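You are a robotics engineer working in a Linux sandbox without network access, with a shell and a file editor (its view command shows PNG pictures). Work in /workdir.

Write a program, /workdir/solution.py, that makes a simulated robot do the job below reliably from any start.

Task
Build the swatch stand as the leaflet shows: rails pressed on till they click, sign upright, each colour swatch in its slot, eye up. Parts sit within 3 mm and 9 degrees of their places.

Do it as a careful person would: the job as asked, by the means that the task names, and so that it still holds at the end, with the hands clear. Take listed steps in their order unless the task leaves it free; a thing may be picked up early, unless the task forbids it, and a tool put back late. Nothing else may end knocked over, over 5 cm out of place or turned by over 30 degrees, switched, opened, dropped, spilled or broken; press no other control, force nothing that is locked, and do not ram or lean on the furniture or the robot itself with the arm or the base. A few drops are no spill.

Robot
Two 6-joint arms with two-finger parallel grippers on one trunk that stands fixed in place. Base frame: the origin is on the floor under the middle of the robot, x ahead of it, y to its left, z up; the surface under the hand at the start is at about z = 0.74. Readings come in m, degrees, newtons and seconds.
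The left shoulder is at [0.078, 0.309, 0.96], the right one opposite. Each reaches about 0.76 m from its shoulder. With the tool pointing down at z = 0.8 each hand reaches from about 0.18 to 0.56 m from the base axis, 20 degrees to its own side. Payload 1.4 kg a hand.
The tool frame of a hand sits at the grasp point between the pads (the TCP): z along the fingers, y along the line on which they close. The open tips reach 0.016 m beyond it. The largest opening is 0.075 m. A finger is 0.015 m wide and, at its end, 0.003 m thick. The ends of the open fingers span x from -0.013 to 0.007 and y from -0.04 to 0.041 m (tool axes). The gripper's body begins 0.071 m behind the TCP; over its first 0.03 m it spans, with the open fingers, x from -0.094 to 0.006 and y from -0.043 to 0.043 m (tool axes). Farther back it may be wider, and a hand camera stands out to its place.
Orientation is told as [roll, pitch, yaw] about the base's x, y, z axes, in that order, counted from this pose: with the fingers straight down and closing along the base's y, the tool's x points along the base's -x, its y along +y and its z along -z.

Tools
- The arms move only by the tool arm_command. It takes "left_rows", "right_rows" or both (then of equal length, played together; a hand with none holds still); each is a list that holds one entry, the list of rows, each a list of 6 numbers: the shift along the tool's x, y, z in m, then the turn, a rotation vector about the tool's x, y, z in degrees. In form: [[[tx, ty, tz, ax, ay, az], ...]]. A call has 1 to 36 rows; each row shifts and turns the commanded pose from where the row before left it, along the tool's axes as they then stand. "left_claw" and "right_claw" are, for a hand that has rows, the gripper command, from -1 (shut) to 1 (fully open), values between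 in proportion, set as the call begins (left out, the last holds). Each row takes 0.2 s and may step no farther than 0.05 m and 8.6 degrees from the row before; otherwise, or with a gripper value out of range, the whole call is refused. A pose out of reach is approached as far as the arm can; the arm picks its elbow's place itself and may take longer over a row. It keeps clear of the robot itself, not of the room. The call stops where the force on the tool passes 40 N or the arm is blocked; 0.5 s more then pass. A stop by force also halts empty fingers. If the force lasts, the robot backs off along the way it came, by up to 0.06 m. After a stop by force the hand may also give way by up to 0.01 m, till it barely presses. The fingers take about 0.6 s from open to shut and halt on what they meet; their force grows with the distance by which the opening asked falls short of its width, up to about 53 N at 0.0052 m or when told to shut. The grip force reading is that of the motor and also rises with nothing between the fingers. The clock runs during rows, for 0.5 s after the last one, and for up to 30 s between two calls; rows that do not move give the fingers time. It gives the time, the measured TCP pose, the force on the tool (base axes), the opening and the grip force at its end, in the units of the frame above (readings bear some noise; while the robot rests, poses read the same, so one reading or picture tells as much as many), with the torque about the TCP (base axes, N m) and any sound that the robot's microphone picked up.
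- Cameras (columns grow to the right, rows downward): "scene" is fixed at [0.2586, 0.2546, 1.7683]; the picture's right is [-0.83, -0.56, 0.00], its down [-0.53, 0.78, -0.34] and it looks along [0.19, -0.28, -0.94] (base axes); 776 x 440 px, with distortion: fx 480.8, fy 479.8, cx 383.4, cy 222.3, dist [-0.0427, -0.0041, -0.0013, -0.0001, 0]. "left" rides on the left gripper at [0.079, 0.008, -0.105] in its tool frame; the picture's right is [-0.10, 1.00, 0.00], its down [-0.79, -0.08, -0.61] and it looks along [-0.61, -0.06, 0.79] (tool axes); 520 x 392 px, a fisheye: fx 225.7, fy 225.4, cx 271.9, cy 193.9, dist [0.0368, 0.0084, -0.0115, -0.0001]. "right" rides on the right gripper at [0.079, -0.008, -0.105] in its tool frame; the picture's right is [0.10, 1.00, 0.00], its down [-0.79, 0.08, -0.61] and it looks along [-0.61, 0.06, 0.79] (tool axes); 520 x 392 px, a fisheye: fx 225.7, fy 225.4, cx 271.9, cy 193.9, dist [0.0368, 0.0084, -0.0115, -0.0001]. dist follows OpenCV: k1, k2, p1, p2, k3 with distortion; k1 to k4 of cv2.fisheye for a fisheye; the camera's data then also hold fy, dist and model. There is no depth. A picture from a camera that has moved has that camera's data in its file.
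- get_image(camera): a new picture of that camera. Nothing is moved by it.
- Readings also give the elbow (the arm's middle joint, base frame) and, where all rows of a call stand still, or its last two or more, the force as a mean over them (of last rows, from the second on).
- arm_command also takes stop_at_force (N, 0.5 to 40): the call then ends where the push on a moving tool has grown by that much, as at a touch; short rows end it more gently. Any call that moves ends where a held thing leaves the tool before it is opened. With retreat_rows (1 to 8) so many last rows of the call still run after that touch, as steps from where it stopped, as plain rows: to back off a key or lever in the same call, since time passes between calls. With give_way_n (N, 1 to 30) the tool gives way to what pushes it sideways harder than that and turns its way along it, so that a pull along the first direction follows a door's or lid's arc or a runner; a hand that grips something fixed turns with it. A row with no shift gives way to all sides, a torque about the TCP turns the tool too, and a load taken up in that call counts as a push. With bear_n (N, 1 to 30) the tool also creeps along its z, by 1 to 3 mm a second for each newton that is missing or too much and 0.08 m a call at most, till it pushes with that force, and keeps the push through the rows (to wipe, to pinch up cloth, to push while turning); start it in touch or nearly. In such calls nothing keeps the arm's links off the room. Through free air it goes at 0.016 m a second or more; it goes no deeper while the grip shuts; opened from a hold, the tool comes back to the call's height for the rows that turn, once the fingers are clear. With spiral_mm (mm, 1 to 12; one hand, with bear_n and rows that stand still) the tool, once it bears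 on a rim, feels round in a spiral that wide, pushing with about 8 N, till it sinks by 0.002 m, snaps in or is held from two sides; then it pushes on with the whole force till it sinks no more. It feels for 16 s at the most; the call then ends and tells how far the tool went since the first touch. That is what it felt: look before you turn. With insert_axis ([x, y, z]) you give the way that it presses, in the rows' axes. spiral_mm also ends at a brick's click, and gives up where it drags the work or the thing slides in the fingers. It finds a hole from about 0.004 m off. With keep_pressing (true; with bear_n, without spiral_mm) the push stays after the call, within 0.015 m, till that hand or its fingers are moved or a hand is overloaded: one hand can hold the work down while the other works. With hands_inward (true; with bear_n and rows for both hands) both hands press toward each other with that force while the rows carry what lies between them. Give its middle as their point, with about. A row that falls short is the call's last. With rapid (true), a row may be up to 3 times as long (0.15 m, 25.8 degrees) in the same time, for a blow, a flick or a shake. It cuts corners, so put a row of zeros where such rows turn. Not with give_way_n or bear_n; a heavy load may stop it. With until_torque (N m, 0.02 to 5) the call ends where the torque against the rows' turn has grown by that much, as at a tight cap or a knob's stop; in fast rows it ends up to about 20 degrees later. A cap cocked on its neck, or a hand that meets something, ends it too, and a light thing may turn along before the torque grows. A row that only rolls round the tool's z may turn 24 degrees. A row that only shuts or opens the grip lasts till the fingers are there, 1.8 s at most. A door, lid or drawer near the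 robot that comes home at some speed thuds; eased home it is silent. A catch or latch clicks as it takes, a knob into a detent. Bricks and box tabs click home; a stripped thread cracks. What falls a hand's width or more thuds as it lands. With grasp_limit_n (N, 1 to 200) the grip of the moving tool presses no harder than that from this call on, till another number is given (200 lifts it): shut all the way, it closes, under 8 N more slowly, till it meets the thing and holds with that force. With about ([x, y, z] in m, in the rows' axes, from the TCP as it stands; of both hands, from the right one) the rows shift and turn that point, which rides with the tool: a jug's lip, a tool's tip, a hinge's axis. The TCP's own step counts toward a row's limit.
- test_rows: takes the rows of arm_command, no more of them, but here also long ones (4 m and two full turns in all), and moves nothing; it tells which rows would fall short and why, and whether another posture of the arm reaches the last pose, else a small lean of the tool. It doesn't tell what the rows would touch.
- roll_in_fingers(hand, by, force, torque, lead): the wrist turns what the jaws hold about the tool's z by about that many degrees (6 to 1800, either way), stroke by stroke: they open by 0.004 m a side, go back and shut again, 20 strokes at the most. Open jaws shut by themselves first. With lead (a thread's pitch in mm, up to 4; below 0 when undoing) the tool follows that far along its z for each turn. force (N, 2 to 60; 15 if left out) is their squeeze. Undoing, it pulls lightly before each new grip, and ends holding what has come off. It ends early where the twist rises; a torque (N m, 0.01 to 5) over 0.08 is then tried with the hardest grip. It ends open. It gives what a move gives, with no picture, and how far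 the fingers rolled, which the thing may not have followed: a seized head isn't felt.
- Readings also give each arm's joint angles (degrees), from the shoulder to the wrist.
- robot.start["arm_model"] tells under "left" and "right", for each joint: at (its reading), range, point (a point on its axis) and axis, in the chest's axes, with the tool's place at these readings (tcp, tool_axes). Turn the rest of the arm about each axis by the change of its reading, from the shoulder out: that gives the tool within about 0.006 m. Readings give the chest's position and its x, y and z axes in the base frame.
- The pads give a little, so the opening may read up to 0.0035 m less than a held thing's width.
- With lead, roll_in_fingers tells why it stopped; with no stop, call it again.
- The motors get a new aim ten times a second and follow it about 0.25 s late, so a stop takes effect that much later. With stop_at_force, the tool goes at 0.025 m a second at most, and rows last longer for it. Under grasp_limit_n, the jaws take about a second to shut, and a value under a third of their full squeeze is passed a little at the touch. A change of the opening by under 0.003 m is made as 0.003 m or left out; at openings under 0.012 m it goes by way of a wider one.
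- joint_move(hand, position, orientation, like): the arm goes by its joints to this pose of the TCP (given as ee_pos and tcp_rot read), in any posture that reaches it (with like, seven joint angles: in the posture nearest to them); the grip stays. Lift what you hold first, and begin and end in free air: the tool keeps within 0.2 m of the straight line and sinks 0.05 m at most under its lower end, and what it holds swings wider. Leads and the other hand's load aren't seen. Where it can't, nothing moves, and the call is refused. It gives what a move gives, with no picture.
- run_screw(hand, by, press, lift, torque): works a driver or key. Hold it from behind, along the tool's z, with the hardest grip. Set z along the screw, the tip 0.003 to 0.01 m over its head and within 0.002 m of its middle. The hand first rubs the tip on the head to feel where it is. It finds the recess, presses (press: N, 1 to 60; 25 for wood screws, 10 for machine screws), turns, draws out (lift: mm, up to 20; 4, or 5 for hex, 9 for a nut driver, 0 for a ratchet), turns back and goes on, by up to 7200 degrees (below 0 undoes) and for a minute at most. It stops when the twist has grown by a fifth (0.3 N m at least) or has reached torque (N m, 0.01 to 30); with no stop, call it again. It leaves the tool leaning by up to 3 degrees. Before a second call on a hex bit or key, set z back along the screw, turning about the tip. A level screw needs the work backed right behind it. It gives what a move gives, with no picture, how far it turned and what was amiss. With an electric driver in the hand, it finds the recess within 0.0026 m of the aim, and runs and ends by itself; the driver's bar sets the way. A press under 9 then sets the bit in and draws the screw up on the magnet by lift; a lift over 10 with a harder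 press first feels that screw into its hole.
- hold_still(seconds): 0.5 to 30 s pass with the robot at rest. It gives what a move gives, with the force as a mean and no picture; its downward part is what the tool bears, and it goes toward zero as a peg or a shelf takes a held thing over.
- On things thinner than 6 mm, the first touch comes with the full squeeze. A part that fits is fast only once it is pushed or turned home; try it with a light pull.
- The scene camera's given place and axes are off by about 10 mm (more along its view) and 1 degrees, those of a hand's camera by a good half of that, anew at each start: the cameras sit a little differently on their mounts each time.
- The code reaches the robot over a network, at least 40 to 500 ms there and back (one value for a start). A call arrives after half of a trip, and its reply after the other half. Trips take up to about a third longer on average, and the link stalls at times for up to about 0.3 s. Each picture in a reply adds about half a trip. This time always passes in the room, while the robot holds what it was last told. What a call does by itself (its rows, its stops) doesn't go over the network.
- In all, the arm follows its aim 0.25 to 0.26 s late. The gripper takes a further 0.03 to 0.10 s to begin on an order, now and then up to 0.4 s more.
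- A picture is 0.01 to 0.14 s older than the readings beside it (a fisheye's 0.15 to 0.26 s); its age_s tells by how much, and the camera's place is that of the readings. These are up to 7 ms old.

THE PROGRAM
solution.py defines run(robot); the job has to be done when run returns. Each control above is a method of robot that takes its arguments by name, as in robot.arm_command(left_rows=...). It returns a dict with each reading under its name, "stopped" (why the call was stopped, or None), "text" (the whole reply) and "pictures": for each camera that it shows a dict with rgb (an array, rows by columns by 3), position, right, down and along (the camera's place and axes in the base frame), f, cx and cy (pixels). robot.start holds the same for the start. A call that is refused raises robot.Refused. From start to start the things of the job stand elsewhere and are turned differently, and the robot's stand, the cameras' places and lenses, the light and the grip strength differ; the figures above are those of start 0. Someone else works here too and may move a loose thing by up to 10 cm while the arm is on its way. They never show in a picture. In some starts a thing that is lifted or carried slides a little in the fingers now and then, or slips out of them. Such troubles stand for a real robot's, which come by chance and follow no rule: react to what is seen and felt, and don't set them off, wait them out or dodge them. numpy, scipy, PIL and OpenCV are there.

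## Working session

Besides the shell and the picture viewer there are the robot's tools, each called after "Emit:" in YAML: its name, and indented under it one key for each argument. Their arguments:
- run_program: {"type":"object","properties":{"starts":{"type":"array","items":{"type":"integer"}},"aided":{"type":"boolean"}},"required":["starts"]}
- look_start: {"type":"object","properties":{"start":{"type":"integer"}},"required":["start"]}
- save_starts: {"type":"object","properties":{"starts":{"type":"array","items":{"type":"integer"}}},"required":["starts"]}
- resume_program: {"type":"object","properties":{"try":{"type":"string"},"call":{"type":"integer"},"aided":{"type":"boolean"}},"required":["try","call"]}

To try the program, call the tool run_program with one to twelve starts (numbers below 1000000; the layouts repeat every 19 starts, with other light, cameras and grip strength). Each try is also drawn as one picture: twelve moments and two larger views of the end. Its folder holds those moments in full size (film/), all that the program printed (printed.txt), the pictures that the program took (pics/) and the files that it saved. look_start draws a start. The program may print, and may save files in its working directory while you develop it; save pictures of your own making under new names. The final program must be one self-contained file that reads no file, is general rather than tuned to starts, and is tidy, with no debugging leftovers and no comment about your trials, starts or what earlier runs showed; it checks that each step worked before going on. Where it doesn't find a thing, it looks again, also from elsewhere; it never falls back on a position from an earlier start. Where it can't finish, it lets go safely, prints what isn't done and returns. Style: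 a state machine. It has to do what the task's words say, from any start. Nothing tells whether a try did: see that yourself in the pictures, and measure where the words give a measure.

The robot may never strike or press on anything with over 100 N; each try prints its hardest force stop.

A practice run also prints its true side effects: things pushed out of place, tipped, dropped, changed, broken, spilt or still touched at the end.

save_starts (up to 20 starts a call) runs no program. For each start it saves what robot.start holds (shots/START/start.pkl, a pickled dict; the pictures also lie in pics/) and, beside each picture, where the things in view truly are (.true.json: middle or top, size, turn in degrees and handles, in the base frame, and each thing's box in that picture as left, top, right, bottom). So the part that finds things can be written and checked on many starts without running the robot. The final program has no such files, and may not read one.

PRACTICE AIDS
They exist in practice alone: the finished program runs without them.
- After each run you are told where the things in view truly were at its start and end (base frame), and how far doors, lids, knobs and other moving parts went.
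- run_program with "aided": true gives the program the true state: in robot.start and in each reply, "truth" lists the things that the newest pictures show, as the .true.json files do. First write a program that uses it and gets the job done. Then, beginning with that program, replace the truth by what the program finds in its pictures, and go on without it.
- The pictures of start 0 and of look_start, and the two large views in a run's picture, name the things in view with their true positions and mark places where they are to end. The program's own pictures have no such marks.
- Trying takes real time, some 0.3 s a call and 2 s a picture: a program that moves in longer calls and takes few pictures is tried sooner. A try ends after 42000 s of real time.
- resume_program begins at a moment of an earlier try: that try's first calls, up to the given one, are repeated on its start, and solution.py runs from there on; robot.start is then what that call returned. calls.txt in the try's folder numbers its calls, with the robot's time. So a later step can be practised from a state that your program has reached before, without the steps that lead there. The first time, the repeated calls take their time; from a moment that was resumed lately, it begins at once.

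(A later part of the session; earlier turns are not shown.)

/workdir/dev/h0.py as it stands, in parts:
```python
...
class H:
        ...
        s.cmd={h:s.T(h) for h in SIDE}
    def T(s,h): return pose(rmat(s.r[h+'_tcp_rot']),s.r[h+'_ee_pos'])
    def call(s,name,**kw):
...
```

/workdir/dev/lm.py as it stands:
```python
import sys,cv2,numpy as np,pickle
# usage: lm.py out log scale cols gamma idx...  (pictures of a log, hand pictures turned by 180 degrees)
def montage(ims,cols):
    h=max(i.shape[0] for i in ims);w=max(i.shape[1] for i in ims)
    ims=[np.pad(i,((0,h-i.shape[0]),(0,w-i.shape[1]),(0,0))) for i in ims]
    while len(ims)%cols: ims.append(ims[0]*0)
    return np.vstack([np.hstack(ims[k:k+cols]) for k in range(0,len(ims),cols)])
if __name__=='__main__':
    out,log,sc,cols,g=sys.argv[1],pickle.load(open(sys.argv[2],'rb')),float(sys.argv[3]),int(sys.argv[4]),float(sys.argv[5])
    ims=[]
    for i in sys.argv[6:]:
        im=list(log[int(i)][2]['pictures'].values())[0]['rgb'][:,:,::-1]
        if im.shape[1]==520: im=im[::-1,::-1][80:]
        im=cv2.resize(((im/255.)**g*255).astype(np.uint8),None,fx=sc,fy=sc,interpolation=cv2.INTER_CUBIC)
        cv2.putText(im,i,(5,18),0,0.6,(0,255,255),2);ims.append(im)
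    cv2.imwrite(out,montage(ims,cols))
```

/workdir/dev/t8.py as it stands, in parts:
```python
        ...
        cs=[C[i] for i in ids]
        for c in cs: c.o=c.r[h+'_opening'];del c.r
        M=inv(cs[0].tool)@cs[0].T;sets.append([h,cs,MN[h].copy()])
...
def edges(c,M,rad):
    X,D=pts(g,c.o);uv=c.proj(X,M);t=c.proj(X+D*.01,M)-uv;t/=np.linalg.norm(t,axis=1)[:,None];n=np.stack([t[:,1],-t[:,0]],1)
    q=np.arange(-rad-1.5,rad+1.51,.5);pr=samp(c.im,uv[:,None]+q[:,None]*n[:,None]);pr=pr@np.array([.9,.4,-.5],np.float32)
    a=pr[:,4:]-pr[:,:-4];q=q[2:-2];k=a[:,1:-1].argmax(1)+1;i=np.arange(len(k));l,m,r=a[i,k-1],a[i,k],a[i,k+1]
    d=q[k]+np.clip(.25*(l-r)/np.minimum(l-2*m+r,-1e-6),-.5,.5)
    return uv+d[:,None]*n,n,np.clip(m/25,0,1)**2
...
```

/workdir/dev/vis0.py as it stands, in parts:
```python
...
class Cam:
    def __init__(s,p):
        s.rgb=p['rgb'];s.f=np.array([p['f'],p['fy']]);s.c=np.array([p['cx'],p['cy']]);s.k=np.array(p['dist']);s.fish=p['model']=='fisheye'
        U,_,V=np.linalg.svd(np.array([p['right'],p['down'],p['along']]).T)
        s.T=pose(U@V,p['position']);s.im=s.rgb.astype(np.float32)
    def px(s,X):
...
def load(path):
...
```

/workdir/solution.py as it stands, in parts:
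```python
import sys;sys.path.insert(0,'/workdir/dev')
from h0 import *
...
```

View /workdir/v/a.png

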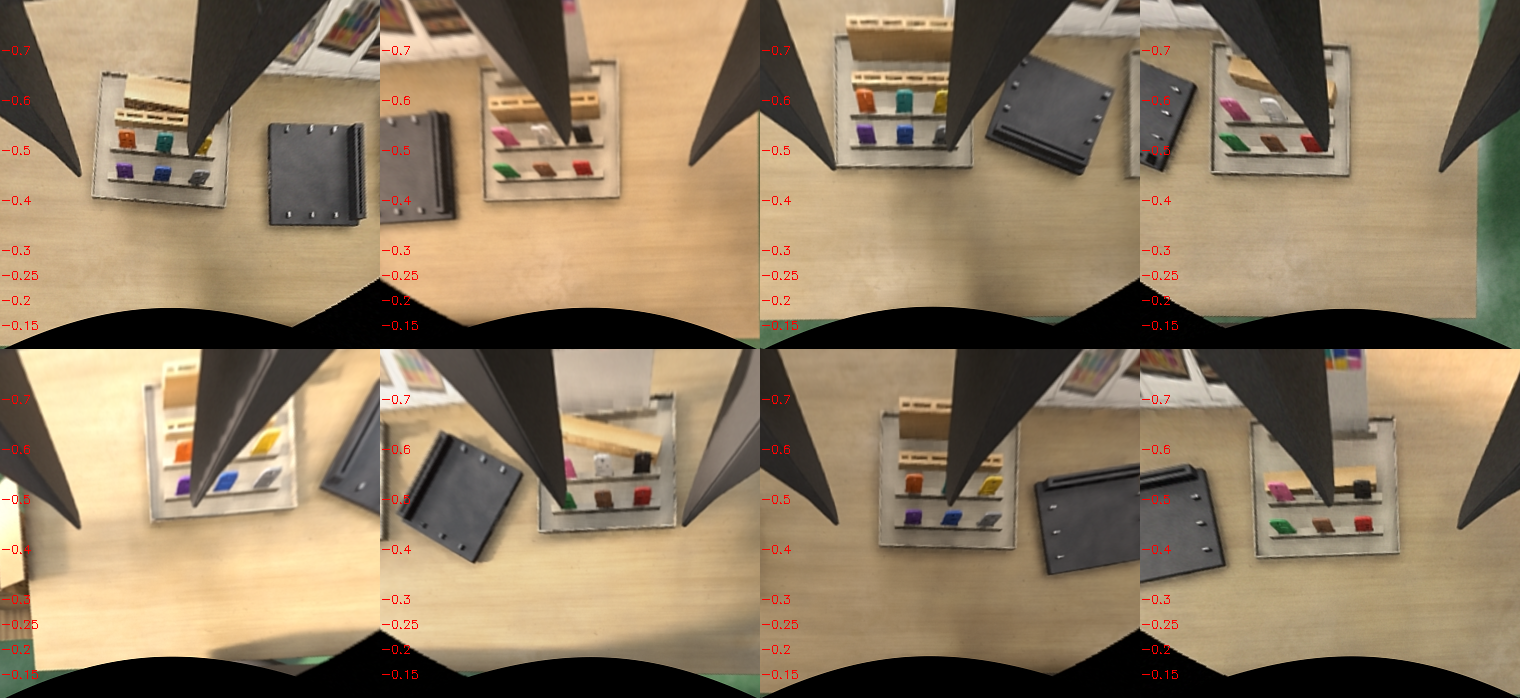

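```bash
mkdir -p /workdir/src; cd /workdir/src; cat > a_base.py <<'E'
"""Builds the swatch stand: rails on the plinth, swatches in their slots, sign in the ridge.

Lengths are in mm and angles in degrees unless a name says otherwise. Both hand cameras feed one
Kalman filter that holds the poses of all parts and the errors of the arms; a state machine (Job)
picks, places and checks one part after the other.
"""
from itertools import product

import cv2
import numpy as np
from scipy.optimize import linear_sum_assignment
from scipy.spatial.transform import Rotation

# ---------------------------------------------------------------- geometry

UP = np.array([0.0, 0.0, 1.0])
TOOL_DOWN = np.diag([-1.0, 1.0, -1.0])
TABLE_Z = 740.0


def rx(angle):
    c, s = np.cos(np.radians(angle)), np.sin(np.radians(angle))
    return np.array([[1, 0, 0], [0, c, -s], [0, s, c]])


def ry(angle):
    c, s = np.cos(np.radians(angle)), np.sin(np.radians(angle))
    return np.array([[c, 0, s], [0, 1, 0], [-s, 0, c]])


def rz(angle):
    c, s = np.cos(np.radians(angle)), np.sin(np.radians(angle))
    return np.array([[c, -s, 0], [s, c, 0], [0, 0, 1]])


def pose(position=(0, 0, 0), rotation=np.eye(3)):
    T = np.eye(4)
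    T[:3, :3], T[:3, 3] = rotation, position
    return T


def inv(T):
    return pose(-T[:3, :3].T @ T[:3, 3], T[:3, :3].T)


def apply(T, points):
    return np.asarray(points, float) @ T[:3, :3].T + T[:3, 3]


def shifted(T, shift):
    return pose(T[:3, 3] + shift, T[:3, :3])


def nudged(T, step):
    """T shifted by step[:3] and turned about its own origin by step[3:] (rad), in its parent's axes."""
    return pose(T[:3, 3] + step[:3], Rotation.from_rotvec(step[3:]).as_matrix() @ T[:3, :3])


def difference(A, B):
    """The step for which nudged(A, step) is B."""
    return np.r_[B[:3, 3] - A[:3, 3], Rotation.from_matrix(B[:3, :3] @ A[:3, :3].T).as_rotvec()]


def distance(A, B):
    step = difference(A, B)
    return np.linalg.norm(step[:3]), np.degrees(np.linalg.norm(step[3:]))


def yaw_of(T):
    return np.degrees(np.arctan2(T[1, 0], T[0, 0]))


def wrap(angle, period=360):
    return (angle + period / 2) % period - period / 2


def tool_pose(position, yaw=0, lean=0, tilt=0):
    """A tool pointing down, leaning its tips away from its camera and tilted across the jaws."""
    return pose(position, rz(yaw) @ rx(tilt) @ ry(-lean) @ TOOL_DOWN)


def spread(shift, turn):
    """Six standard deviations (mm, rad) from one or three values each in mm and degrees."""
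    return np.r_[np.broadcast_to(shift, 3), np.radians(np.broadcast_to(turn, 3))]


def frame_twists(origin, axes):
    """World twists (velocity at the world origin, turn) of shifts along and turns about given axes."""
    return np.block([[axes, np.cross(origin, axes.T).T], [np.zeros((3, 3)), axes]])


# ---------------------------------------------------------------- estimation

class Belief:
    """Joint covariance of everything that is estimated; each owner keeps its own mean."""

    def __init__(self):
        self.cov = np.zeros((0, 0))
        self.owners = []

    def add(self, owner, sigma):
        start = len(self.cov)
        owner.block = np.arange(start, start + len(sigma))
        self.cov = np.pad(self.cov, (0, len(sigma)))
        self.owners.append(owner)
        self.loosen(owner.block, sigma)

    def loosen(self, block, sigma):
        self.cov[block, block] += np.square(sigma)

    def fade(self, block, keep, sigma):
        """Keeps only a share of what is known of a block and fills up with a fresh prior."""
        keep = np.broadcast_to(keep, len(block))
        self.cov[block] *= keep[:, None]
        self.cov[:, block] *= keep
        self.loosen(block, sigma * np.sqrt(1 - keep ** 2))

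    def shift(self, step):
        for owner in self.owners:
            if step[owner.block].any():
                owner.nudge(step[owner.block])

    def save(self):
        return self.cov.copy(), [owner.mean for owner in self.owners]

    def restore(self, saved):
        self.cov = saved[0].copy()
        for owner, mean in zip(self.owners, saved[1]):
            owner.mean = mean


class Frame:
    """An estimated pose (mean) in a parent frame; no parent means the robot's base."""

    def __init__(self, belief, parent=None, mean=np.eye(4), sigma=np.zeros(6)):
        self.belief, self.parent, self.mean = belief, parent, mean
        belief.add(self, sigma)

    @property
    def T(self):
        return self.parent.T @ self.mean if self.parent else self.mean

    def nudge(self, step):
        self.mean = nudged(self.mean, step)

    def put(self, parent, mean, sigma):
        self.parent, self.mean = parent, mean
        self.belief.fade(self.block, 0.0, sigma)

    def loosen(self, sigma):
        self.belief.loosen(self.block, sigma)

    def twists(self):
        """World twist of this frame for each entry of the belief."""
        G = self.parent.twists() if self.parent else np.zeros((6, len(self.belief.cov)))
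        G[:, self.block] = frame_twists(self.T[:3, 3], self.parent.T[:3, :3] if self.parent else np.eye(3))
        return G


# ---------------------------------------------------------------- arms

UPPER_ARM, FOREARM, FOREARM_BEND, WRIST_LINK = 264.0, 252.24, 13.76, 74.0
WRIST_TO_TCP = np.array([44.0, 0.0, 166.3])
JOINT_LOW = np.array([-120, -88, 0, -88, -88, -118])
JOINT_HIGH = np.array([120, 118, 175, 88, 88, 118])
OFFSET_SIGMA = np.radians([1.0, 1.0, 1.0, 1.5, 2.0, 2.0])
SAG = np.radians([0.0, 0.0, 1.6, 2.9, 1.7, 0.0])
SAG_SIGMA = np.radians([0.0, 1.0, 1.5, 3.0, 3.0, 2.0])
PLAY_SIGMA = np.radians([0.15, 0.08, 0.1, 0.2, 0.3, 0.3])
FRICTION_LAG = np.array([0.55, 0.6, 0.6, 0.7, 0.7, 0.7])


class Arm:
    """One arm: kinematics, latest readings, and the estimated difference between read and true joints.

    The difference (mean, rad) is a fixed offset, a sag under the hand's weight and a changing play.
    """

    def __init__(self, name, belief, start):
        self.name, self.belief = name, belief
        self.side = 1 if name == "left" else -1
        self.base = np.array([60.0, 300.0 * self.side, 960.0])
        self.mean = np.r_[np.zeros(6), SAG, np.zeros(6)]
        belief.add(self, np.r_[OFFSET_SIGMA, SAG_SIGMA, PLAY_SIGMA])
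        self.joints = self.held = self.cached = None
        self.read(start)
        self.command = self.reading
        self.lag = np.array([-FRICTION_LAG, FRICTION_LAG])
        mount = inv(self.reading) @ camera_pose(start["pictures"][name])
        self.camera = Frame(belief, self, mount, spread((6, 4, 8), 0.5))

    def read(self, reply):
        roll, pitch, yaw = reply[self.name + "_tcp_rot"]
        self.reading = pose(1000 * np.array(reply[self.name + "_ee_pos"]), rz(yaw) @ ry(pitch) @ rx(roll) @ TOOL_DOWN)
        self.opening = 1000 * reply[self.name + "_opening"]
        joints = self.inverse(self.reading)[0]
        if self.joints is not None:
            self.forget_play(np.exp(-np.abs(joints - self.joints).mean() / 3 - np.abs(joints - self.joints) / 2))
        self.joints = joints

    def forget_play(self, keep):
        self.belief.fade(self.block[12:], keep, PLAY_SIGMA)
        self.mean = np.r_[self.mean[:12], self.mean[12:] * keep]

    def nudge(self, step):
        self.mean = self.mean + step

    def chain(self, q):
        """TCP pose, and a point on and the direction of each joint axis."""
        plane = rz(q[0])
        shoulder = self.base + plane[:, 0] * 20
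        elbow = shoulder + plane @ ry(q[1]) @ UP * UPPER_ARM
        fold = elbow + plane @ ry(q[1] + q[2] - FOREARM_BEND) @ UP * FOREARM
        link = plane @ ry(q[1] + q[2] + q[3] - 180)
        wrist = fold - link[:, 2] * WRIST_LINK
        hand = link @ rx(q[4]) @ rz(q[5])
        T = pose(wrist + hand @ TOOL_DOWN @ WRIST_TO_TCP, hand @ TOOL_DOWN)
        points = np.array([self.base, shoulder, elbow, fold, wrist, wrist])
        return T, points, np.array([UP, plane[:, 1], plane[:, 1], plane[:, 1], link[:, 0], hand[:, 2]])

    def inverse(self, T):
        """Joint angles for a TCP pose, and the room left to the nearest limit (mm of reach or degrees)."""
        wrist = T[:3, 3] - T[:3, :3] @ WRIST_TO_TCP - self.base
        azimuth = np.degrees(np.arctan2(wrist[1], wrist[0]))
        M = rz(-azimuth) @ T[:3, :3] @ TOOL_DOWN
        pitch = np.arctan2(M[0, 2], M[2, 2])
        out = np.hypot(*wrist[:2]) - 20 + WRIST_LINK * np.sin(pitch)
        high = wrist[2] + WRIST_LINK * np.cos(pitch)
        span = np.hypot(out, high)
        bend = np.arccos(np.clip((span ** 2 - UPPER_ARM ** 2 - FOREARM ** 2) / (2 * UPPER_ARM * FOREARM), -1, 1))
        shoulder = np.arctan2(out, high) - np.arctan2(FOREARM * np.sin(bend), UPPER_ARM + FOREARM * np.cos(bend))
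        elbow = bend + np.radians(FOREARM_BEND)
        q = np.r_[azimuth, np.degrees([shoulder, elbow, pitch + np.pi - shoulder - elbow,
                                       np.arcsin(np.clip(-M[1, 2], -1, 1)), np.arctan2(M[1, 0], M[1, 1])])]
        return q, min(UPPER_ARM + FOREARM - span, (q - JOINT_LOW).min(), (JOINT_HIGH - q).min())

    def levers(self, q):
        """Lever (m) of the hand's weight about each joint."""
        T, points, axes = self.chain(q)
        return (axes * np.cross(T[:3, 3] - 130 * T[:3, 2] - points, -UP)).sum(1) / 1000

    def error(self, q):
        return np.degrees(self.mean[:6] + self.mean[6:12] * self.levers(q) + self.mean[12:])

    @property
    def T(self):
        """Where the tool truly is."""
        if not self.cached or self.cached[0] is not self.joints or self.cached[1] is not self.mean:
            self.cached = self.joints, self.mean, self.chain(self.joints + self.error(self.joints))[0]
        return self.cached[2]

    def twists(self):
        _, points, axes = self.chain(self.joints + self.error(self.joints))
        joint = np.vstack([np.cross(points, axes).T, axes.T])
        G = np.zeros((6, len(self.belief.cov)))
        G[:, self.block] = np.hstack([joint, joint * self.levers(self.joints), joint])
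        return G

    def aim(self, T):
        """The joint readings at which the tool truly is at T."""
        q = self.inverse(T)[0]
        return q - self.error(q)

    def room(self, T):
        q, room = self.inverse(T)
        return min(room, self.inverse(self.chain(q - self.error(q))[0])[1])


# ---------------------------------------------------------------- parts

COLOURS = dict(
    table=(170, 150, 112), tray=(178, 172, 156), wood=(222, 180, 125), plinth=(82, 82, 86),
    steel=(170, 170, 170), sign=(215, 215, 212), finger=(70, 70, 72),
    white=(225, 225, 225), grey=(135, 138, 142), brown=(140, 90, 58), black=(52, 52, 52),
    green=(50, 155, 75), teal=(40, 155, 150), blue=(50, 90, 195), purple=(115, 55, 165),
    red=(205, 45, 45), orange=(235, 115, 40), yellow=(230, 195, 45), pink=(230, 110, 165))
ROWS = dict(high=("white", "grey", "brown", "black"), middle=("green", "teal", "blue", "purple"),
            low=("red", "orange", "yellow", "pink"))
RAIL_HEIGHT = dict(low=16, middle=32, high=48)
RAIL_Y = dict(low=-62, middle=-14, high=34)
SLOT_X = (-60, -20, 20, 60)
SLAB, RIDGE_TOP, RIDGE_Y, TENON_X, TENON_TOP = 12, 27, 78.3, 87, 21
TRAY_FLOOR, STRIP_TOP, SIGN_STRIP_X = 4, 16, 100
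TRAY_PLACES = tuple(product((-85, -25), (-70, 0, 70)))


class Body(Frame):
    """A part made of boxes, with dark holes in top faces and the edges that cameras can follow.

    Its origin is the middle of its underside, x runs along it and z is up.
    """

    def __init__(self, belief, name):
        super().__init__(belief)
        self.name, self.known = name, False
        self.low, self.high, self.colour = np.zeros((3, 0, 3))
        self.points, self.tangents = np.zeros((2, 0, 3))
        self.holes = np.zeros((0, 5))

    def box(self, low, high, colour, edges="tvb"):
        """Adds a box with its top (t), vertical (v) and bottom (b) edges."""
        self.low, self.high = np.vstack([self.low, low]), np.vstack([self.high, high])
        self.colour = np.vstack([self.colour, COLOURS[colour]])
        corners = [(low[0], low[1]), (high[0], low[1]), (high[0], high[1]), (low[0], high[1])]
        for a, b in zip(corners, corners[1:] + corners[:1]):
            ends = dict(t=((*a, high[2]), (*b, high[2])), b=((*a, low[2]), (*b, low[2])),
                        v=((*a, low[2]), (*a, high[2])))
            for kind in edges:
                self.edge(*ends[kind])

    def hole(self, x, y, z, half_x, half_y):
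        self.holes = np.vstack([self.holes, (x, y, z, half_x, half_y)])
        corners = [(x + i * half_x, y + j * half_y, z) for i, j in ((-1, -1), (1, -1), (1, 1), (-1, 1))]
        for a, b in zip(corners, corners[1:] + corners[:1]):
            self.edge(a, b)

    def edge(self, a, b, step=2.0, trim=1.5):
        run = np.subtract(b, a, dtype=float)
        length = np.linalg.norm(run)
        count = max(1, round((length - 2 * trim) / step))
        along = trim + (np.arange(count) + 0.5) / count * (length - 2 * trim)
        self.points = np.vstack([self.points, a + along[:, None] * run / length])
        self.tangents = np.vstack([self.tangents, np.tile(run * step / length, (count, 1))])


def make_plinth(belief):
    body = Body(belief, "plinth")
    body.box((-105, -92, 0), (105, 92, SLAB), "plinth", "tb")
    body.box((-95, RIDGE_Y - 9, SLAB), (95, RIDGE_Y + 9, RIDGE_TOP), "plinth", "tv")
    body.hole(0, RIDGE_Y, RIDGE_TOP, 86, 2.6)
    for x, y in product((-TENON_X, TENON_X), RAIL_Y.values()):
        body.box((x - 5.2, y - 2.1, SLAB), (x + 5.2, y + 2.1, TENON_TOP), "steel", "t")
    return body


def make_tray(belief):
    body = Body(belief, "tray")
    body.box((-127.5, -135, 0), (127.5, 135, TRAY_FLOOR), "tray", "b")
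    for side in (-1, 1):
        body.box((126 * side - 1.5, -135, TRAY_FLOOR), (126 * side + 1.5, 135, 12), "tray", "tb")
        body.box((-127.5, 133.5 * side - 1.5, TRAY_FLOOR), (127.5, 133.5 * side + 1.5, 12), "tray", "tb")
    for x in {x for x, _ in TRAY_PLACES}:
        body.box((x - 7, -105, TRAY_FLOOR), (x + 7, 105, STRIP_TOP), "tray")
    return body


def make_rail(belief, name):
    body = Body(belief, name + " rail")
    body.height = RAIL_HEIGHT[name]
    body.box((-99, -11, 0), (99, 11, body.height), "wood")
    for x in SLOT_X:
        body.hole(x, 0, body.height, 15.6, 2.65)
    for x in (-TENON_X, TENON_X):
        body.hole(x, 0, body.height, 5.9, 2.5)
    return body


def make_swatch(belief):
    body = Body(belief, "swatch")
    body.height = 50
    body.box((-15, -2, 3.2), (15, 2, 46.8), "grey")
    body.box((-11.8, -2, 0), (11.8, 2, 50), "grey", "tb")
    return body


def make_sign(belief):
    body = Body(belief, "sign")
    body.height = 128
    body.box((-85, -2, 0), (85, 2, 128), "sign")
    return body


# ---------------------------------------------------------------- vision

OPPONENT = np.array([[1 / 3, 1 / 3, 1 / 3], [1.5, -1.5, 0], [0.9, 0.9, -1.8]], np.float32)
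FINGER_OUTER = np.array([[7.2, 2.6, 13.6], [7.15, 5.35, -1], [7.25, 7.64, -14.2], [7.3, 15.9, -34], [7.3, 23.4, -52]])
FINGER_INNER = np.array([[-37.55, 1.58, -24], [-23.5, 0.5, -9], [-12.4, 0.05, 4], [-1.4, 0.17, 15]])
FINGER_TIP = np.array([[7.6, 0.9, 12.2], [7.4, 1.7, 12.85]])
FINGER_ROOT = np.array([[7.3, 27, -60], [7.3, 0, -60], [7.3, 0, 14], [-70, 0, -58], [-70, 27, -60]])


def camera_pose(picture):
    U, _, V = np.linalg.svd(np.array([picture["right"], picture["down"], picture["along"]]).T)
    return pose(1000 * np.array(picture["position"]), U @ V)


def sample(image, pixels):
    flat = pixels.reshape(-1, 2).astype(np.float32)
    grid = np.pad(flat, ((0, -len(flat) % 1024), (0, 0))).reshape(-1, 1024, 2)
    values = cv2.remap(image, grid, None, cv2.INTER_LINEAR, borderMode=cv2.BORDER_REPLICATE)
    return values.reshape(-1, 3)[:len(flat)].reshape(*pixels.shape[:-1], 3)


def cast(bodies, eye, rays):
    """Range and flat-shaded colour of what unit rays from the eye meet first."""
    reach = np.where(rays[:, 2] < -1e-3, (TABLE_Z - eye[2]) / np.minimum(rays[:, 2], -1e-3), 9e3)
    colour = np.tile(np.array(COLOURS["table"], float), (len(rays), 1))
    for body in bodies:
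        T = body.T
        start, way = (eye - T[:3, 3]) @ T[:3, :3], rays @ T[:3, :3]
        way[np.abs(way) < 1e-9] = 1e-9
        a, b = (body.low.min(0) - start) / way, (body.high.max(0) - start) / way
        leave = np.maximum(a, b).min(1)
        near = np.nonzero((np.minimum(a, b).max(1) < np.minimum(leave, reach)) & (leave > 0))[0]
        if not len(near):
            continue
        a, b = (body.low - start) / way[near, None], (body.high - start) / way[near, None]
        walls = np.minimum(a, b)
        enter = walls.max(2)
        enter[(enter > np.maximum(a, b).min(2)) | (enter < 0)] = np.inf
        hit = np.nonzero(enter.min(1) < reach[near])[0]
        box, near = enter[hit].argmin(1), near[hit]
        axis, reach[near] = walls[hit, box].argmax(1), enter[hit, box]
        colour[near] = body.colour[box] * (0.66 - 0.34 * np.sign(way[near, axis]) * T[2, axis])[:, None]
        off = np.abs((start + way[near] * reach[near, None])[:, None] - body.holes[:, :3])
        colour[near[((off[..., :2] < body.holes[:, 3:]).all(2) & (off[..., 2] < 1e-3)).any(1)]] *= 0.35
    return reach, colour


class View:
    """A picture from a hand's fisheye camera, in brightness and two colour differences."""

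    def __init__(self, arm, picture):
        self.arm, self.camera = arm, arm.camera
        self.rgb = picture["rgb"].astype(np.float32)
        self.focal = np.array([picture["f"], picture["fy"]])
        self.centre = np.array([picture["cx"], picture["cy"]])
        self.lens = np.r_[picture["dist"][3::-1], 1]
        gain = np.float32(150 / max(np.percentile(self.rgb[:170, 130:410].mean(2), 70), 20))
        self.levels = {0: self.rgb @ OPPONENT.T * gain}
        self.clear = self.clear_of_gripper()

    def blurred(self, sigma):
        if sigma not in self.levels:
            self.levels[sigma] = cv2.GaussianBlur(self.levels[0], (0, 0), sigma)
        return self.levels[sigma]

    def project(self, points, T=None):
        T = self.camera.T if T is None else T
        local = (points - T[:3, 3]) @ T[:3, :3]
        radius = np.hypot(local[..., 0], local[..., 1]) + 1e-9
        angle = np.minimum(np.arctan2(radius, local[..., 2]), 1.5)
        return local[..., :2] * (angle * np.polyval(self.lens, angle ** 2) / radius)[..., None] * self.focal + self.centre

    def rays(self, pixels):
        plane = (pixels - self.centre) / self.focal
        angle = radius = np.linalg.norm(plane, axis=-1) + 1e-12
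        for _ in range(4):
            angle = radius / np.polyval(self.lens, angle ** 2)
        return np.concatenate([plane * (np.sin(angle) / radius)[..., None], np.cos(angle)[..., None]], -1) @ self.camera.T[:3, :3].T

    def finger(self, points, side):
        """Points of a finger, in the tool's axes, at the present opening."""
        return (points + (0, self.arm.opening / 2, 0)) * (1, side, 1)

    def clear_of_gripper(self):
        height, width = self.rgb.shape[:2]
        clear = np.zeros((height, width), np.uint8)
        cv2.circle(clear, (width // 2, height // 2), 245, 1, -1)
        front = self.project(np.array([[8, y, -56] for y in np.linspace(-75, 75, 9)]), self.camera.mean)
        cv2.fillPoly(clear, [np.vstack([front, (front[-1, 0], height), (front[0, 0], height)]).astype(np.int32)], 0)
        for side in (-1, 1):
            face = np.vstack([FINGER_OUTER, FINGER_ROOT[:3]])
            for outline in (face, np.vstack([FINGER_ROOT[1:4], FINGER_INNER[-1:]])):
                pixels = self.project(self.finger(outline, side), self.camera.mean)
                cv2.fillPoly(clear, [pixels.round().astype(np.int32)], 0)
        return cv2.erode(clear, np.ones((7, 7), np.uint8), borderValue=0).astype(bool)

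    def sees(self, pixels):
        at = np.clip(pixels + 0.5, 0, np.array(self.clear.shape[::-1]) - 1).astype(int)
        return self.clear[at[..., 1], at[..., 0]]


class Marks:
    """Points on visible edges, each with the step of colour that is expected across it."""

    def __init__(self, view, points, tangents, owners):
        self.view, self.points, self.owners = view, points, owners
        self.pixels = view.project(points)
        run = view.project(points + tangents) - self.pixels
        self.length = np.linalg.norm(run, axis=1) + 1e-9
        self.along = run / self.length[:, None]
        self.across = self.along[:, ::-1] * (1, -1)
        self.step = np.zeros((len(points), 3), np.float32)

    def __len__(self):
        return len(self.points)

    def keep(self, which):
        for name in ("points", "owners", "pixels", "length", "along", "across", "step"):
            setattr(self, name, getattr(self, name)[which])
        return self

    @classmethod
    def on_bodies(cls, view, bodies, scene, gap=2.5):
        marks = cls(view, np.vstack([apply(b.T, b.points) for b in bodies]),
                    np.vstack([b.tangents @ b.T[:3, :3].T for b in bodies]),
                    np.concatenate([np.full(len(b.points), k) for k, b in enumerate(bodies)]))
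        spaced = np.diff(np.floor(np.cumsum(np.minimum(marks.length / gap, 1)) + 1e-6), prepend=-1) > 0
        marks.keep(spaced & view.sees(marks.pixels) & (marks.length > 0.25))
        eye = view.camera.T[:3, 3]
        ranges = np.linalg.norm(marks.points - eye, axis=1)
        marks.keep(cast(scene, eye, (marks.points - eye) / ranges[:, None])[0] > ranges - 1.2)
        beside = marks.pixels[:, None] + np.array([-1.6, -0.25, 0.25, 1.6])[:, None] * marks.across[:, None]
        colours = cast(scene, eye, view.rays(beside.reshape(-1, 2)))[1].reshape(-1, 4, 3) @ OPPONENT.T
        steps = np.diff(colours, axis=1)
        sizes = np.linalg.norm(steps, axis=2)
        marks.step = steps[:, 1].astype(np.float32)
        return marks.keep((sizes[:, 1] > 14) & (sizes[:, 0] + sizes[:, 2] < 0.45 * sizes[:, 1]))

    @classmethod
    def on_fingers(cls, view):
        points, tangents = [], []
        for side, line in product((-1, 1), (FINGER_OUTER, FINGER_TIP, FINGER_INNER)):
            line = apply(view.arm.T, view.finger(line, side))
            for a, b in zip(line, line[1:]):
                points += [a + (b - a) * t for t in np.linspace(0.1, 0.9, 8)]
                tangents += [(b - a) * side / 8] * 8
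        marks = cls(view, np.array(points), np.array(tangents), np.zeros(len(points), int))
        marks.step[:] = OPPONENT @ np.subtract(COLOURS["table"], COLOURS["finger"])
        return marks

    def match(self, change):
        """Part of a colour change that lies along each mark's step, and how well it fits (0 to 1)."""
        size = np.linalg.norm(self.step, axis=1)
        along = np.einsum("...c,...c->...", change, self.step / size[:, None])
        return along, np.clip(along / (0.3 * size + 8), -0.3, 1) * along ** 2 / (np.einsum("...c,...c->...", change, change) + 1e-3)

    def agreement(self, pixels, blur=0):
        image, reach = self.view.blurred(blur), self.across * (1 + 0.8 * blur)
        return self.match(sample(image, pixels + reach) - sample(image, pixels - reach))[1]

    def score(self):
        return self.agreement(self.pixels).sum() / (len(self) + 3) if len(self) else 0.0

    def find(self, pixels, radius):
        """Offset across each mark to the best edge within the radius, and that edge's quality."""
        offsets = np.arange(-radius - 1.5, radius + 1.51, 0.5)
        line = pixels + offsets[:, None, None] * self.across
        profile = sum(sample(self.view.levels[0], line + t * self.along) for t in (-1, 0, 1)) / 3
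        strength, quality = self.match(profile[4:] - profile[:-4])
        peak = (strength[1:-1] >= strength[:-2]) & (strength[1:-1] > strength[2:])
        rank = np.maximum(quality[1:-1], 0) * peak * np.exp(-0.5 * (offsets[3:-3, None] / radius) ** 2)
        best, each = rank.argmax(0) + 1, np.arange(len(self))
        before, at, after = (strength[best + k, each] for k in (-1, 0, 1))
        fine = np.clip(0.25 * (before - after) / np.minimum(before - 2 * at + after, -1e-6), -0.5, 0.5)
        return offsets[2:-2][best] + fine, quality[best, each] * (rank.max(0) > 0)

    def flow(self, twists):
        """Image motion of each mark (n, 2, m) for m twists of its owner relative to the camera."""
        rate = np.stack([self.view.project(self.points + 0.01 * e) - self.pixels for e in np.eye(3)], -1) / 0.01
        twists = twists[self.owners]
        return rate @ (twists[:, :3] + np.cross(twists[:, 3:], self.points[:, :, None], axis=1))

    def solve(self, flow, step, spent, radii):
        """Robust least squares for a step in units of the prior, of which some is spent already."""
        slope = np.einsum("nc,ncm->nm", self.across, flow)
        for radius in radii:
            offset, quality = self.find(self.pixels + flow @ step, radius)
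            wanted, noise = slope @ step + offset, max(radius / 4, 0.35)
            for scale in (2 * noise, noise, noise):
                weight = quality / (1 + ((wanted - slope @ step) / scale) ** 2)
                weight *= min(1, 60 / (weight.sum() + 1e-9)) / noise ** 2
                information = slope.T @ (slope * weight[:, None]) + np.eye(len(step))
                step = np.linalg.solve(information, slope.T @ (weight * wanted) - spent)
        return step, information


def fit(view, frames, make_marks, need):
    """Updates the belief from the edges of some frames in a view. Returns the agreement (0 to 1);
    below the needed one nothing is changed."""
    belief = view.camera.belief
    saved = belief.save()
    G = np.vstack([frame.twists() - view.camera.twists() for frame in frames])
    variance, axes = np.linalg.eigh(G @ belief.cov @ G.T)
    used = variance > 1e-10
    basis = belief.cov @ G.T @ axes[:, used] / np.sqrt(variance[used])
    twists = (G @ basis).reshape(len(frames), 6, -1)
    spent = np.zeros(used.sum())
    for radii in ((6, 4, 3, 2), (3, 2, 1.5), (1.5, 1.5)):
        marks = make_marks()
        if len(marks) < 8:
            belief.restore(saved)
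            return 0.0
        flow = marks.flow(twists)
        step = search(marks, flow, radii) if not spent.any() else np.zeros(len(spent))
        step, information = marks.solve(flow, step, spent, radii[-3:])
        belief.shift(basis @ step)
        spent = spent + step
    score = make_marks().score()
    if score < need:
        belief.restore(saved)
    else:
        belief.cov -= basis @ (np.eye(len(spent)) - np.linalg.inv(information)) @ basis.T
    return score


def search(marks, flow, radii):
    """The best starting step among random draws from the prior."""
    none = np.zeros(flow.shape[2])
    blur = np.sqrt(np.mean(np.sum(flow ** 2, (1, 2))))
    if blur < 1.2:
        return none
    random = np.random.default_rng(0)
    few = random.permutation(len(marks))[:200]
    some = Marks.__new__(Marks)
    some.__dict__.update(marks.__dict__)
    some.keep(few)
    draws = np.vstack([none, 1.2 * random.normal(size=(int(min(2500, 60 * blur ** 2)), len(none)))])
    scores = some.agreement(some.pixels + (flow[few] @ draws.T).transpose(2, 0, 1), 2).mean(1)
    steps = [some.solve(flow[few], draws[k], none, radii)[0] for k in np.argsort(-scores)[:8]]
    return max(steps, key=lambda step: marks.agreement(marks.pixels + flow @ step).mean() - 0.002 * step @ step)


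def scan(view, body, scene, poses, shifts, blur):
    """Tries a body at each pose with each shift; returns the best (score, pose) for each pose."""
    before, found = body.mean, []
    shifts = np.asarray(shifts, float)
    for T in poses:
        body.mean = T
        marks = Marks.on_bodies(view, [body], scene, gap=5)
        if len(marks) < 8:
            continue
        marks.keep(np.unique(np.linspace(0, len(marks) - 1, 70).astype(int)))
        pixels = view.project(marks.points + shifts[:, None])
        seen = view.sees(pixels)
        scores = (marks.agreement(pixels, blur) * seen).sum(1) / (0.5 * seen.sum(1) + 0.5 * len(marks))
        found.append((scores.max(), shifted(T, shifts[scores.argmax()])))
    body.mean = before
    return sorted(found, key=lambda item: -item[0])


def grid(half_x, half_y, step_x, step_y, rotation=np.eye(3)):
    xs, ys = (step * np.arange(-(half // step), half // step + 1) for half, step in ((half_x, step_x), (half_y, step_y)))
    return np.array([(x, y, 0) for x in xs for y in ys]) @ rotation.T
E
cat > /workdir/dev/o1.py <<'E'
import sys,pickle,time;sys.path[:0]=['/workdir/src','/workdir/dev']
from a_base import *
from lm import montage
np.set_printoptions(precision=2,suppress=True,linewidth=170)
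def draw(v,mk,sc=2,im=None):
    a=mk.agreement(mk.pixels) if len(mk) else []
    if im is None: im=cv2.resize((v.rgb*(.6+.4*v.clear[...,None]))[:,:,::-1].astype(np.uint8),None,fx=sc,fy=sc,interpolation=cv2.INTER_CUBIC)
    for p,q in zip(mk.pixels,a): cv2.circle(im,tuple(((p+.5)*sc*16-8).astype(int)),12,(0,255,0) if q>.4 else (0,0,255),-1,cv2.LINE_AA,4)
    return im
def view(L,i,arms):
    r=[x for n,k,x in L[:i+1] if 'time_s' in x][-1];a=arms[L[i][1]['camera']];a.read(r);return View(a,L[i][2]['pictures'][a.name])
def hunt(v,b,scene,cands,sig,n=5):
    B=b.belief;sv=B.save();best=(0,sv);out=[]
    for s,T in cands[:n]:
        b.put(None,T,sig);q=fit(v,[b],lambda:Marks.on_bodies(v,[b],scene),0);out.append((round(float(s),2),round(float(q),2)))
        if q>best[0]: best=(q,B.save())
        B.restore(sv)
    B.restore(best[1]);return out
if __name__=='__main__':
  ims=[]
  for s in map(int,sys.argv[1:]):
    L=pickle.load(open(f'/workdir/runs/005_start{s}/log.pkl','rb'));B=Belief();arms={h:Arm(h,B,L[0][2]) for h in('left','right')}
    for h,ids in(('left',(14,22)),('right',(36,44))):
        for i in ids:
            t=time.time();v=view(L,i,arms);q=fit(v,[v.arm],lambda:Marks.on_fingers(v),.3);print(s,h,'fingers',round(q,2),v.camera.mean[:3,3],round(time.time()-t,2))
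    scene=[]
    for h,i in(('left',8),('right',30)):
        t=time.time();v=view(L,i,arms);tr=make_tray(B);scene.append(tr)
        c=scan(v,tr,[tr],[pose((545,305*v.arm.side,740),rz(a)) for a in range(-12,13,3)],grid(90,150,5,5),2)
        print('tray',hunt(v,tr,[tr],c,spread((5,5,.3),(.1,.1,2))),tr.T[:3,3],round(yaw_of(tr.T),1),round(time.time()-t,2))
        ims.append(draw(v,Marks.on_bodies(v,[tr],scene),1.5)[:420,:][::-1,::-1])
    t=time.time();v=view(L,10,arms);p=make_plinth(B);scene.append(p)
    c=scan(v,p,scene,[pose((500,0,740),rz(a)) for a in range(0,360,6)],grid(160,160,8,8),3)
    print('plinth',hunt(v,p,scene,c,spread((5,5,.3),(.1,.1,3)),8),p.T[:3,3],round(yaw_of(p.T),1),round(time.time()-t,2))
    ims.append(draw(v,Marks.on_bodies(v,[p],scene),1.5)[:420,:][::-1,::-1])
  cv2.imwrite('/workdir/v/a.png',cv2.resize(montage(ims,3),None,fx=.75,fy=.75,interpolation=cv2.INTER_AREA))
E
cd /workdir/dev; export OMP_NUM_THREADS=1 OPENBLAS_NUM_THREADS=1; python3 o1.py 1 4 12
```

```text
1 left fingers 0.8 [  81.4     9.42 -112.77] 0.05
1 left fingers 0.85 [  81.48    9.33 -112.7 ] 0.01
1 right fingers 0.79 [ 81.87  -6.73 -99.57] 0.04
1 right fingers 0.88 [ 81.98  -6.45 -99.46] 0.01
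tray [(0.36, 0.81), (0.34, 0.48), (0.27, 0.81), (0.26, 0.48), (0.22, 0.42)] [527.02 351.8  740.  ] -4.2 0.49
tray [(0.36, 0.43), (0.34, 0.43), (0.29, 0.44), (0.26, 0.44), (0.22, 0.45)] [ 593.39 -248.88  739.99] 8.3 0.5
plinth [(0.56, 0.95), (0.49, 0.95), (0.49, 0.95), (0.39, 0.55), (0.37, 0.95), (0.36, 0.31), (0.36, 0.95), (0.35, 0.55)] [463.43  37.79 739.89] -179.4 1.04
4 left fingers 0.78 [  82.89    7.12 -108.04] 0.03
4 left fingers 0.84 [  82.84    6.94 -108.12] 0.01
4 right fingers 0.72 [  82.17  -10.2  -108.21] 0.03
4 right fingers 0.8 [  82.17   -9.76 -108.29] 0.01
tray [(0.49, 0.79), (0.43, 0.79), (0.3, 0.79), (0.27, 0.8), (0.22, 0.79)] [567.38 388.38 740.03] 6.1 0.46
tray [(0.46, 0.78), (0.39, 0.78), (0.31, 0.78), (0.3, 0.78), (0.25, 0.73)] [ 566.18 -201.14  740.  ] 2.0 0.49
plinth [(0.52, 0.82), (0.47, 0.82), (0.45, 0.42), (0.43, 0.82), (0.4, 0.42), (0.39, 0.82), (0.38, 0.42), (0.35, 0.83)] [568.11 119.25 740.01] 77.3 1.1
12 left fingers 0.74 [  76.24    8.78 -109.13] 0.03
12 left fingers 0.92 [  76.19    8.55 -109.23] 0.01
12 right fingers 0.73 [  74.83   -9.85 -101.24] 0.03
12 right fingers 0.81 [  75.01   -9.52 -101.17] 0.01
tray [(0.33, 0.41), (0.31, 0.41), (0.24, 0.41), (0.2, 0.41), (0.18, 0.41)] [636.61 238.18 740.  ] -0.2 0.44
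tray [(0.33, 0.68), (0.28, 0.68), (0.25, 0.68), (0.24, 0.68), (0.22, 0.68)] [ 561.99 -366.    739.99] -4.0 0.48
plinth [(0.49, 0.77), (0.46, 0.49), (0.44, 0.77), (0.43, 0.45), (0.43, 0.77), (0.41, 0.48), (0.4, 0.49), (0.38, 0.44)] [507.87 -77.25 740.12] -32.3 1.0
```

View /workdir/v/a.png

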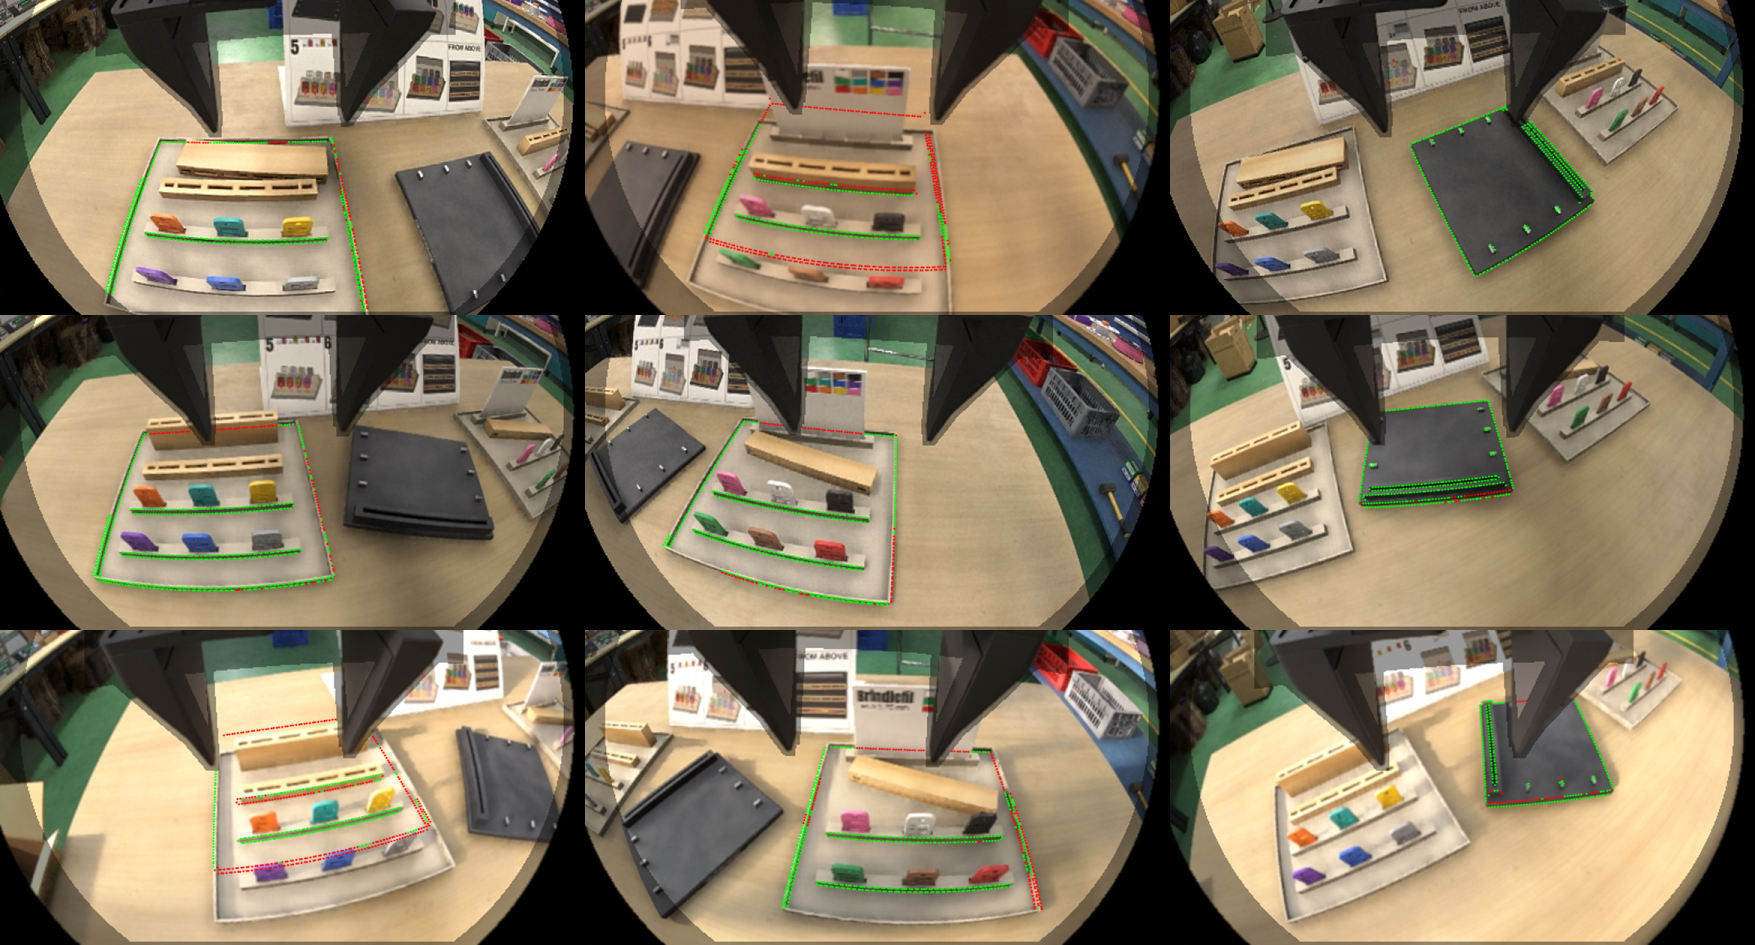

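```bash
cd /workdir/src; python3 - <<'E'
s=open('a_base.py').read()
i=s.index('def scan(');j=s.index('def grid(')
s=s[:i]+'''def scan(view, body, scene, poses, shifts, blur, bonus):
    """Tries a body at each pose with each shift and returns the distinct placings, best first."""
    before, tried = body.mean, []
    for T in poses:
        body.mean = T
        marks = Marks.on_bodies(view, [body], scene, gap=5)
        if len(marks) < 8:
            continue
        marks.keep(np.unique(np.linspace(0, len(marks) - 1, 70).astype(int)))
        pixels = view.project(marks.points + shifts[:, None])
        seen = view.sees(pixels)
        scores = 2 * (marks.agreement(pixels, blur) * seen).sum(1) / (seen.sum(1) + len(marks)) + bonus(view, T, shifts)
        tried += [(scores[k], shifted(T, shifts[k])) for k in np.argsort(-scores)[:12]]
    body.mean = before
    distinct = []
    for _, T in sorted(tried, key=lambda item: -item[0])[:150]:
        if not any(np.all(np.less(distance(T, other), (12, 8))) for other in distinct):
            distinct.append(T)
    return distinct


def hunt(view, body, scene, poses, shifts, sigma, need, blur=2, tries=8, bonus=lambda view, T, shifts: 0.0):
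    """Searches a view for a body that rests on something level and puts it at its best placing."""
    belief = body.belief
    start = belief.save()
    body.parent = None
    best, result = need, None
    for T in scan(view, body, scene, poses, shifts, blur, bonus)[:tries]:
        body.put(None, T, sigma)
        score = fit(view, [body], lambda: Marks.on_bodies(view, [body], scene), 0.1)
        score += np.sum(bonus(view, body.T, np.zeros((1, 3))))
        if score > best:
            best, result = score, belief.save()
        belief.restore(start)
    belief.restore(result or start)
    return best if result else 0.0


def swatch_contrast(view, T, shifts):
    """How far the places for swatches in a tray stand out from the gaps beside them (0 to 0.5)."""
    spots = apply(T, [[(x, y + side, 36) for side in (0, -33, 33)] for x, y in TRAY_PLACES])
    colours = sample(view.blurred(2), view.project(spots + shifts[:, None, None]))
    contrast = np.linalg.norm(colours[:, :, 1:] - colours[:, :, :1], axis=3).min(2)
    return 0.5 * np.minimum(contrast / 70, 1).mean(1)


'''+s[j:]
s=s.replace('''            face = np.vstack([FINGER_OUTER, FINGER_ROOT[:3]])
            for outline in (face, np.vstack([FINGER_ROOT[1:4], FINGER_INNER[-1:]])):
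                pixels = self.project(self.finger(outline, side), self.camera.mean)
''','''            for outline in (np.vstack([FINGER_OUTER, FINGER_ROOT[:3]]), np.vstack([FINGER_ROOT[2:0:-1], FINGER_ROOT[3:], FINGER_INNER])):
                outline = np.linspace(outline, np.roll(outline, -1, 0), 5, axis=1).reshape(-1, 3)
                pixels = self.project(self.finger(outline, side), self.camera.mean)
''').replace("[7.3, 0, 14], [-70, 0, -58], [-70, 27, -60]])","[7.3, 0, 14], [-70, 4, -58]])")
s=s.replace("[owner.mean for owner in self.owners]","[(owner.parent, owner.mean) for owner in self.owners]").replace('''        for owner, mean in zip(self.owners, saved[1]):
            owner.mean = mean''','''        for owner, (parent, mean) in zip(self.owners, saved[1]):
            owner.parent, owner.mean = parent, mean''').replace("self.joints = self.held = self.cached = None","self.parent = self.joints = self.held = self.cached = None")
s=s.replace("np.radians([1.0, 1.0, 1.0, 1.5, 2.0, 2.0])","np.radians([1.0, 1.0, 1.0, 2.0, 2.5, 2.5])")
open('a_base.py','w').write(s)
E
cat > /workdir/dev/o2.py <<'E'
from o1 import *
def rail_poses(b,tr,state,yaws):
    T=pose((0,0,0)) if state==0 else pose((0,state*b.height/2,11),rx(90*state))
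    return [tr.T@pose((55,0,4),rz(90+a))@T for a in yaws]
ims=[]
for s in map(int,sys.argv[3:]):
    L=pickle.load(open(f'/workdir/runs/005_start{s}/log.pkl','rb'));B=Belief();arms={h:Arm(h,B,L[0][2]) for h in('left','right')}
    for h,ids in(('left',(14,22)),('right',(36,44))):
        for i in ids: v=view(L,i,arms);q=fit(v,[v.arm],lambda:Marks.on_fingers(v),.3)
    scene=[];rails={n:make_rail(B,n) for n in ROWS}
    for h,i in(('left',int(sys.argv[1])),('right',int(sys.argv[1])+22)):
        t=time.time();v=view(L,i,arms);tr=make_tray(B);scene.append(tr)
        q=hunt(v,tr,[tr],[pose((545,305*v.arm.side,740),rz(a)) for a in range(-12,13,3)],grid(90,150,5,5),spread((5,5,.3),(.1,.1,2)),.5,bonus=swatch_contrast)
        print(s,h,'tray',round(q,2),swatch_contrast(v,tr.T,np.zeros((1,3))),tr.T[:3,3],round(yaw_of(tr.T),1),round(time.time()-t,2))
        v=view(L,int(sys.argv[2])+22*(h=='right'),arms);q=fit(v,[tr],lambda:Marks.on_bodies(v,[tr],[tr]),.4)
        im=draw(v,Marks.on_bodies(v,[tr],scene),1.5);t=time.time();res=[]
        for n,b in rails.items():
            for st in(0,1,-1):
                sv=B.save();q=hunt(v,b,[tr,b],rail_poses(b,tr,st,np.arange(-24,25,3)),grid(70,45,2.5,15,tr.T[:3,:3]),spread((2,8,.3),(.1,.1,2)),.1,tries=3)
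                res.append((q,n,st,(inv(tr.T)@b.T)[:2,3],wrap(yaw_of(inv(tr.T)@b.T)-90),len(Marks.on_bodies(v,[b],[tr,b]))));B.restore(sv)
        for r in sorted(res,key=lambda r:-r[0])[:6]: print('   ',round(r[0],2),*r[1:4],round(r[4]),r[5],end='')
        print(' ',round(time.time()-t,1))
        ims.append(im[:420,:][::-1,::-1])
cv2.imwrite('/workdir/v/a.png',cv2.resize(montage(ims,3),None,fx=.75,fy=.75,interpolation=cv2.INTER_AREA))
E
cd /workdir/dev; export OMP_NUM_THREADS=1 OPENBLAS_NUM_THREADS=1; python3 o2.py 6 8 1 3 4 8 12 17
```

```text
Traceback (most recent call last):
  File "/workdir/dev/o2.py", line 13, in <module>
    q=hunt(v,tr,[tr],[pose((545,305*v.arm.side,740),rz(a)) for a in range(-12,13,3)],grid(90,150,5,5),spread((5,5,.3),(.1,.1,2)),.5,bonus=swatch_contrast)
TypeError: hunt() got an unexpected keyword argument 'bonus'
```

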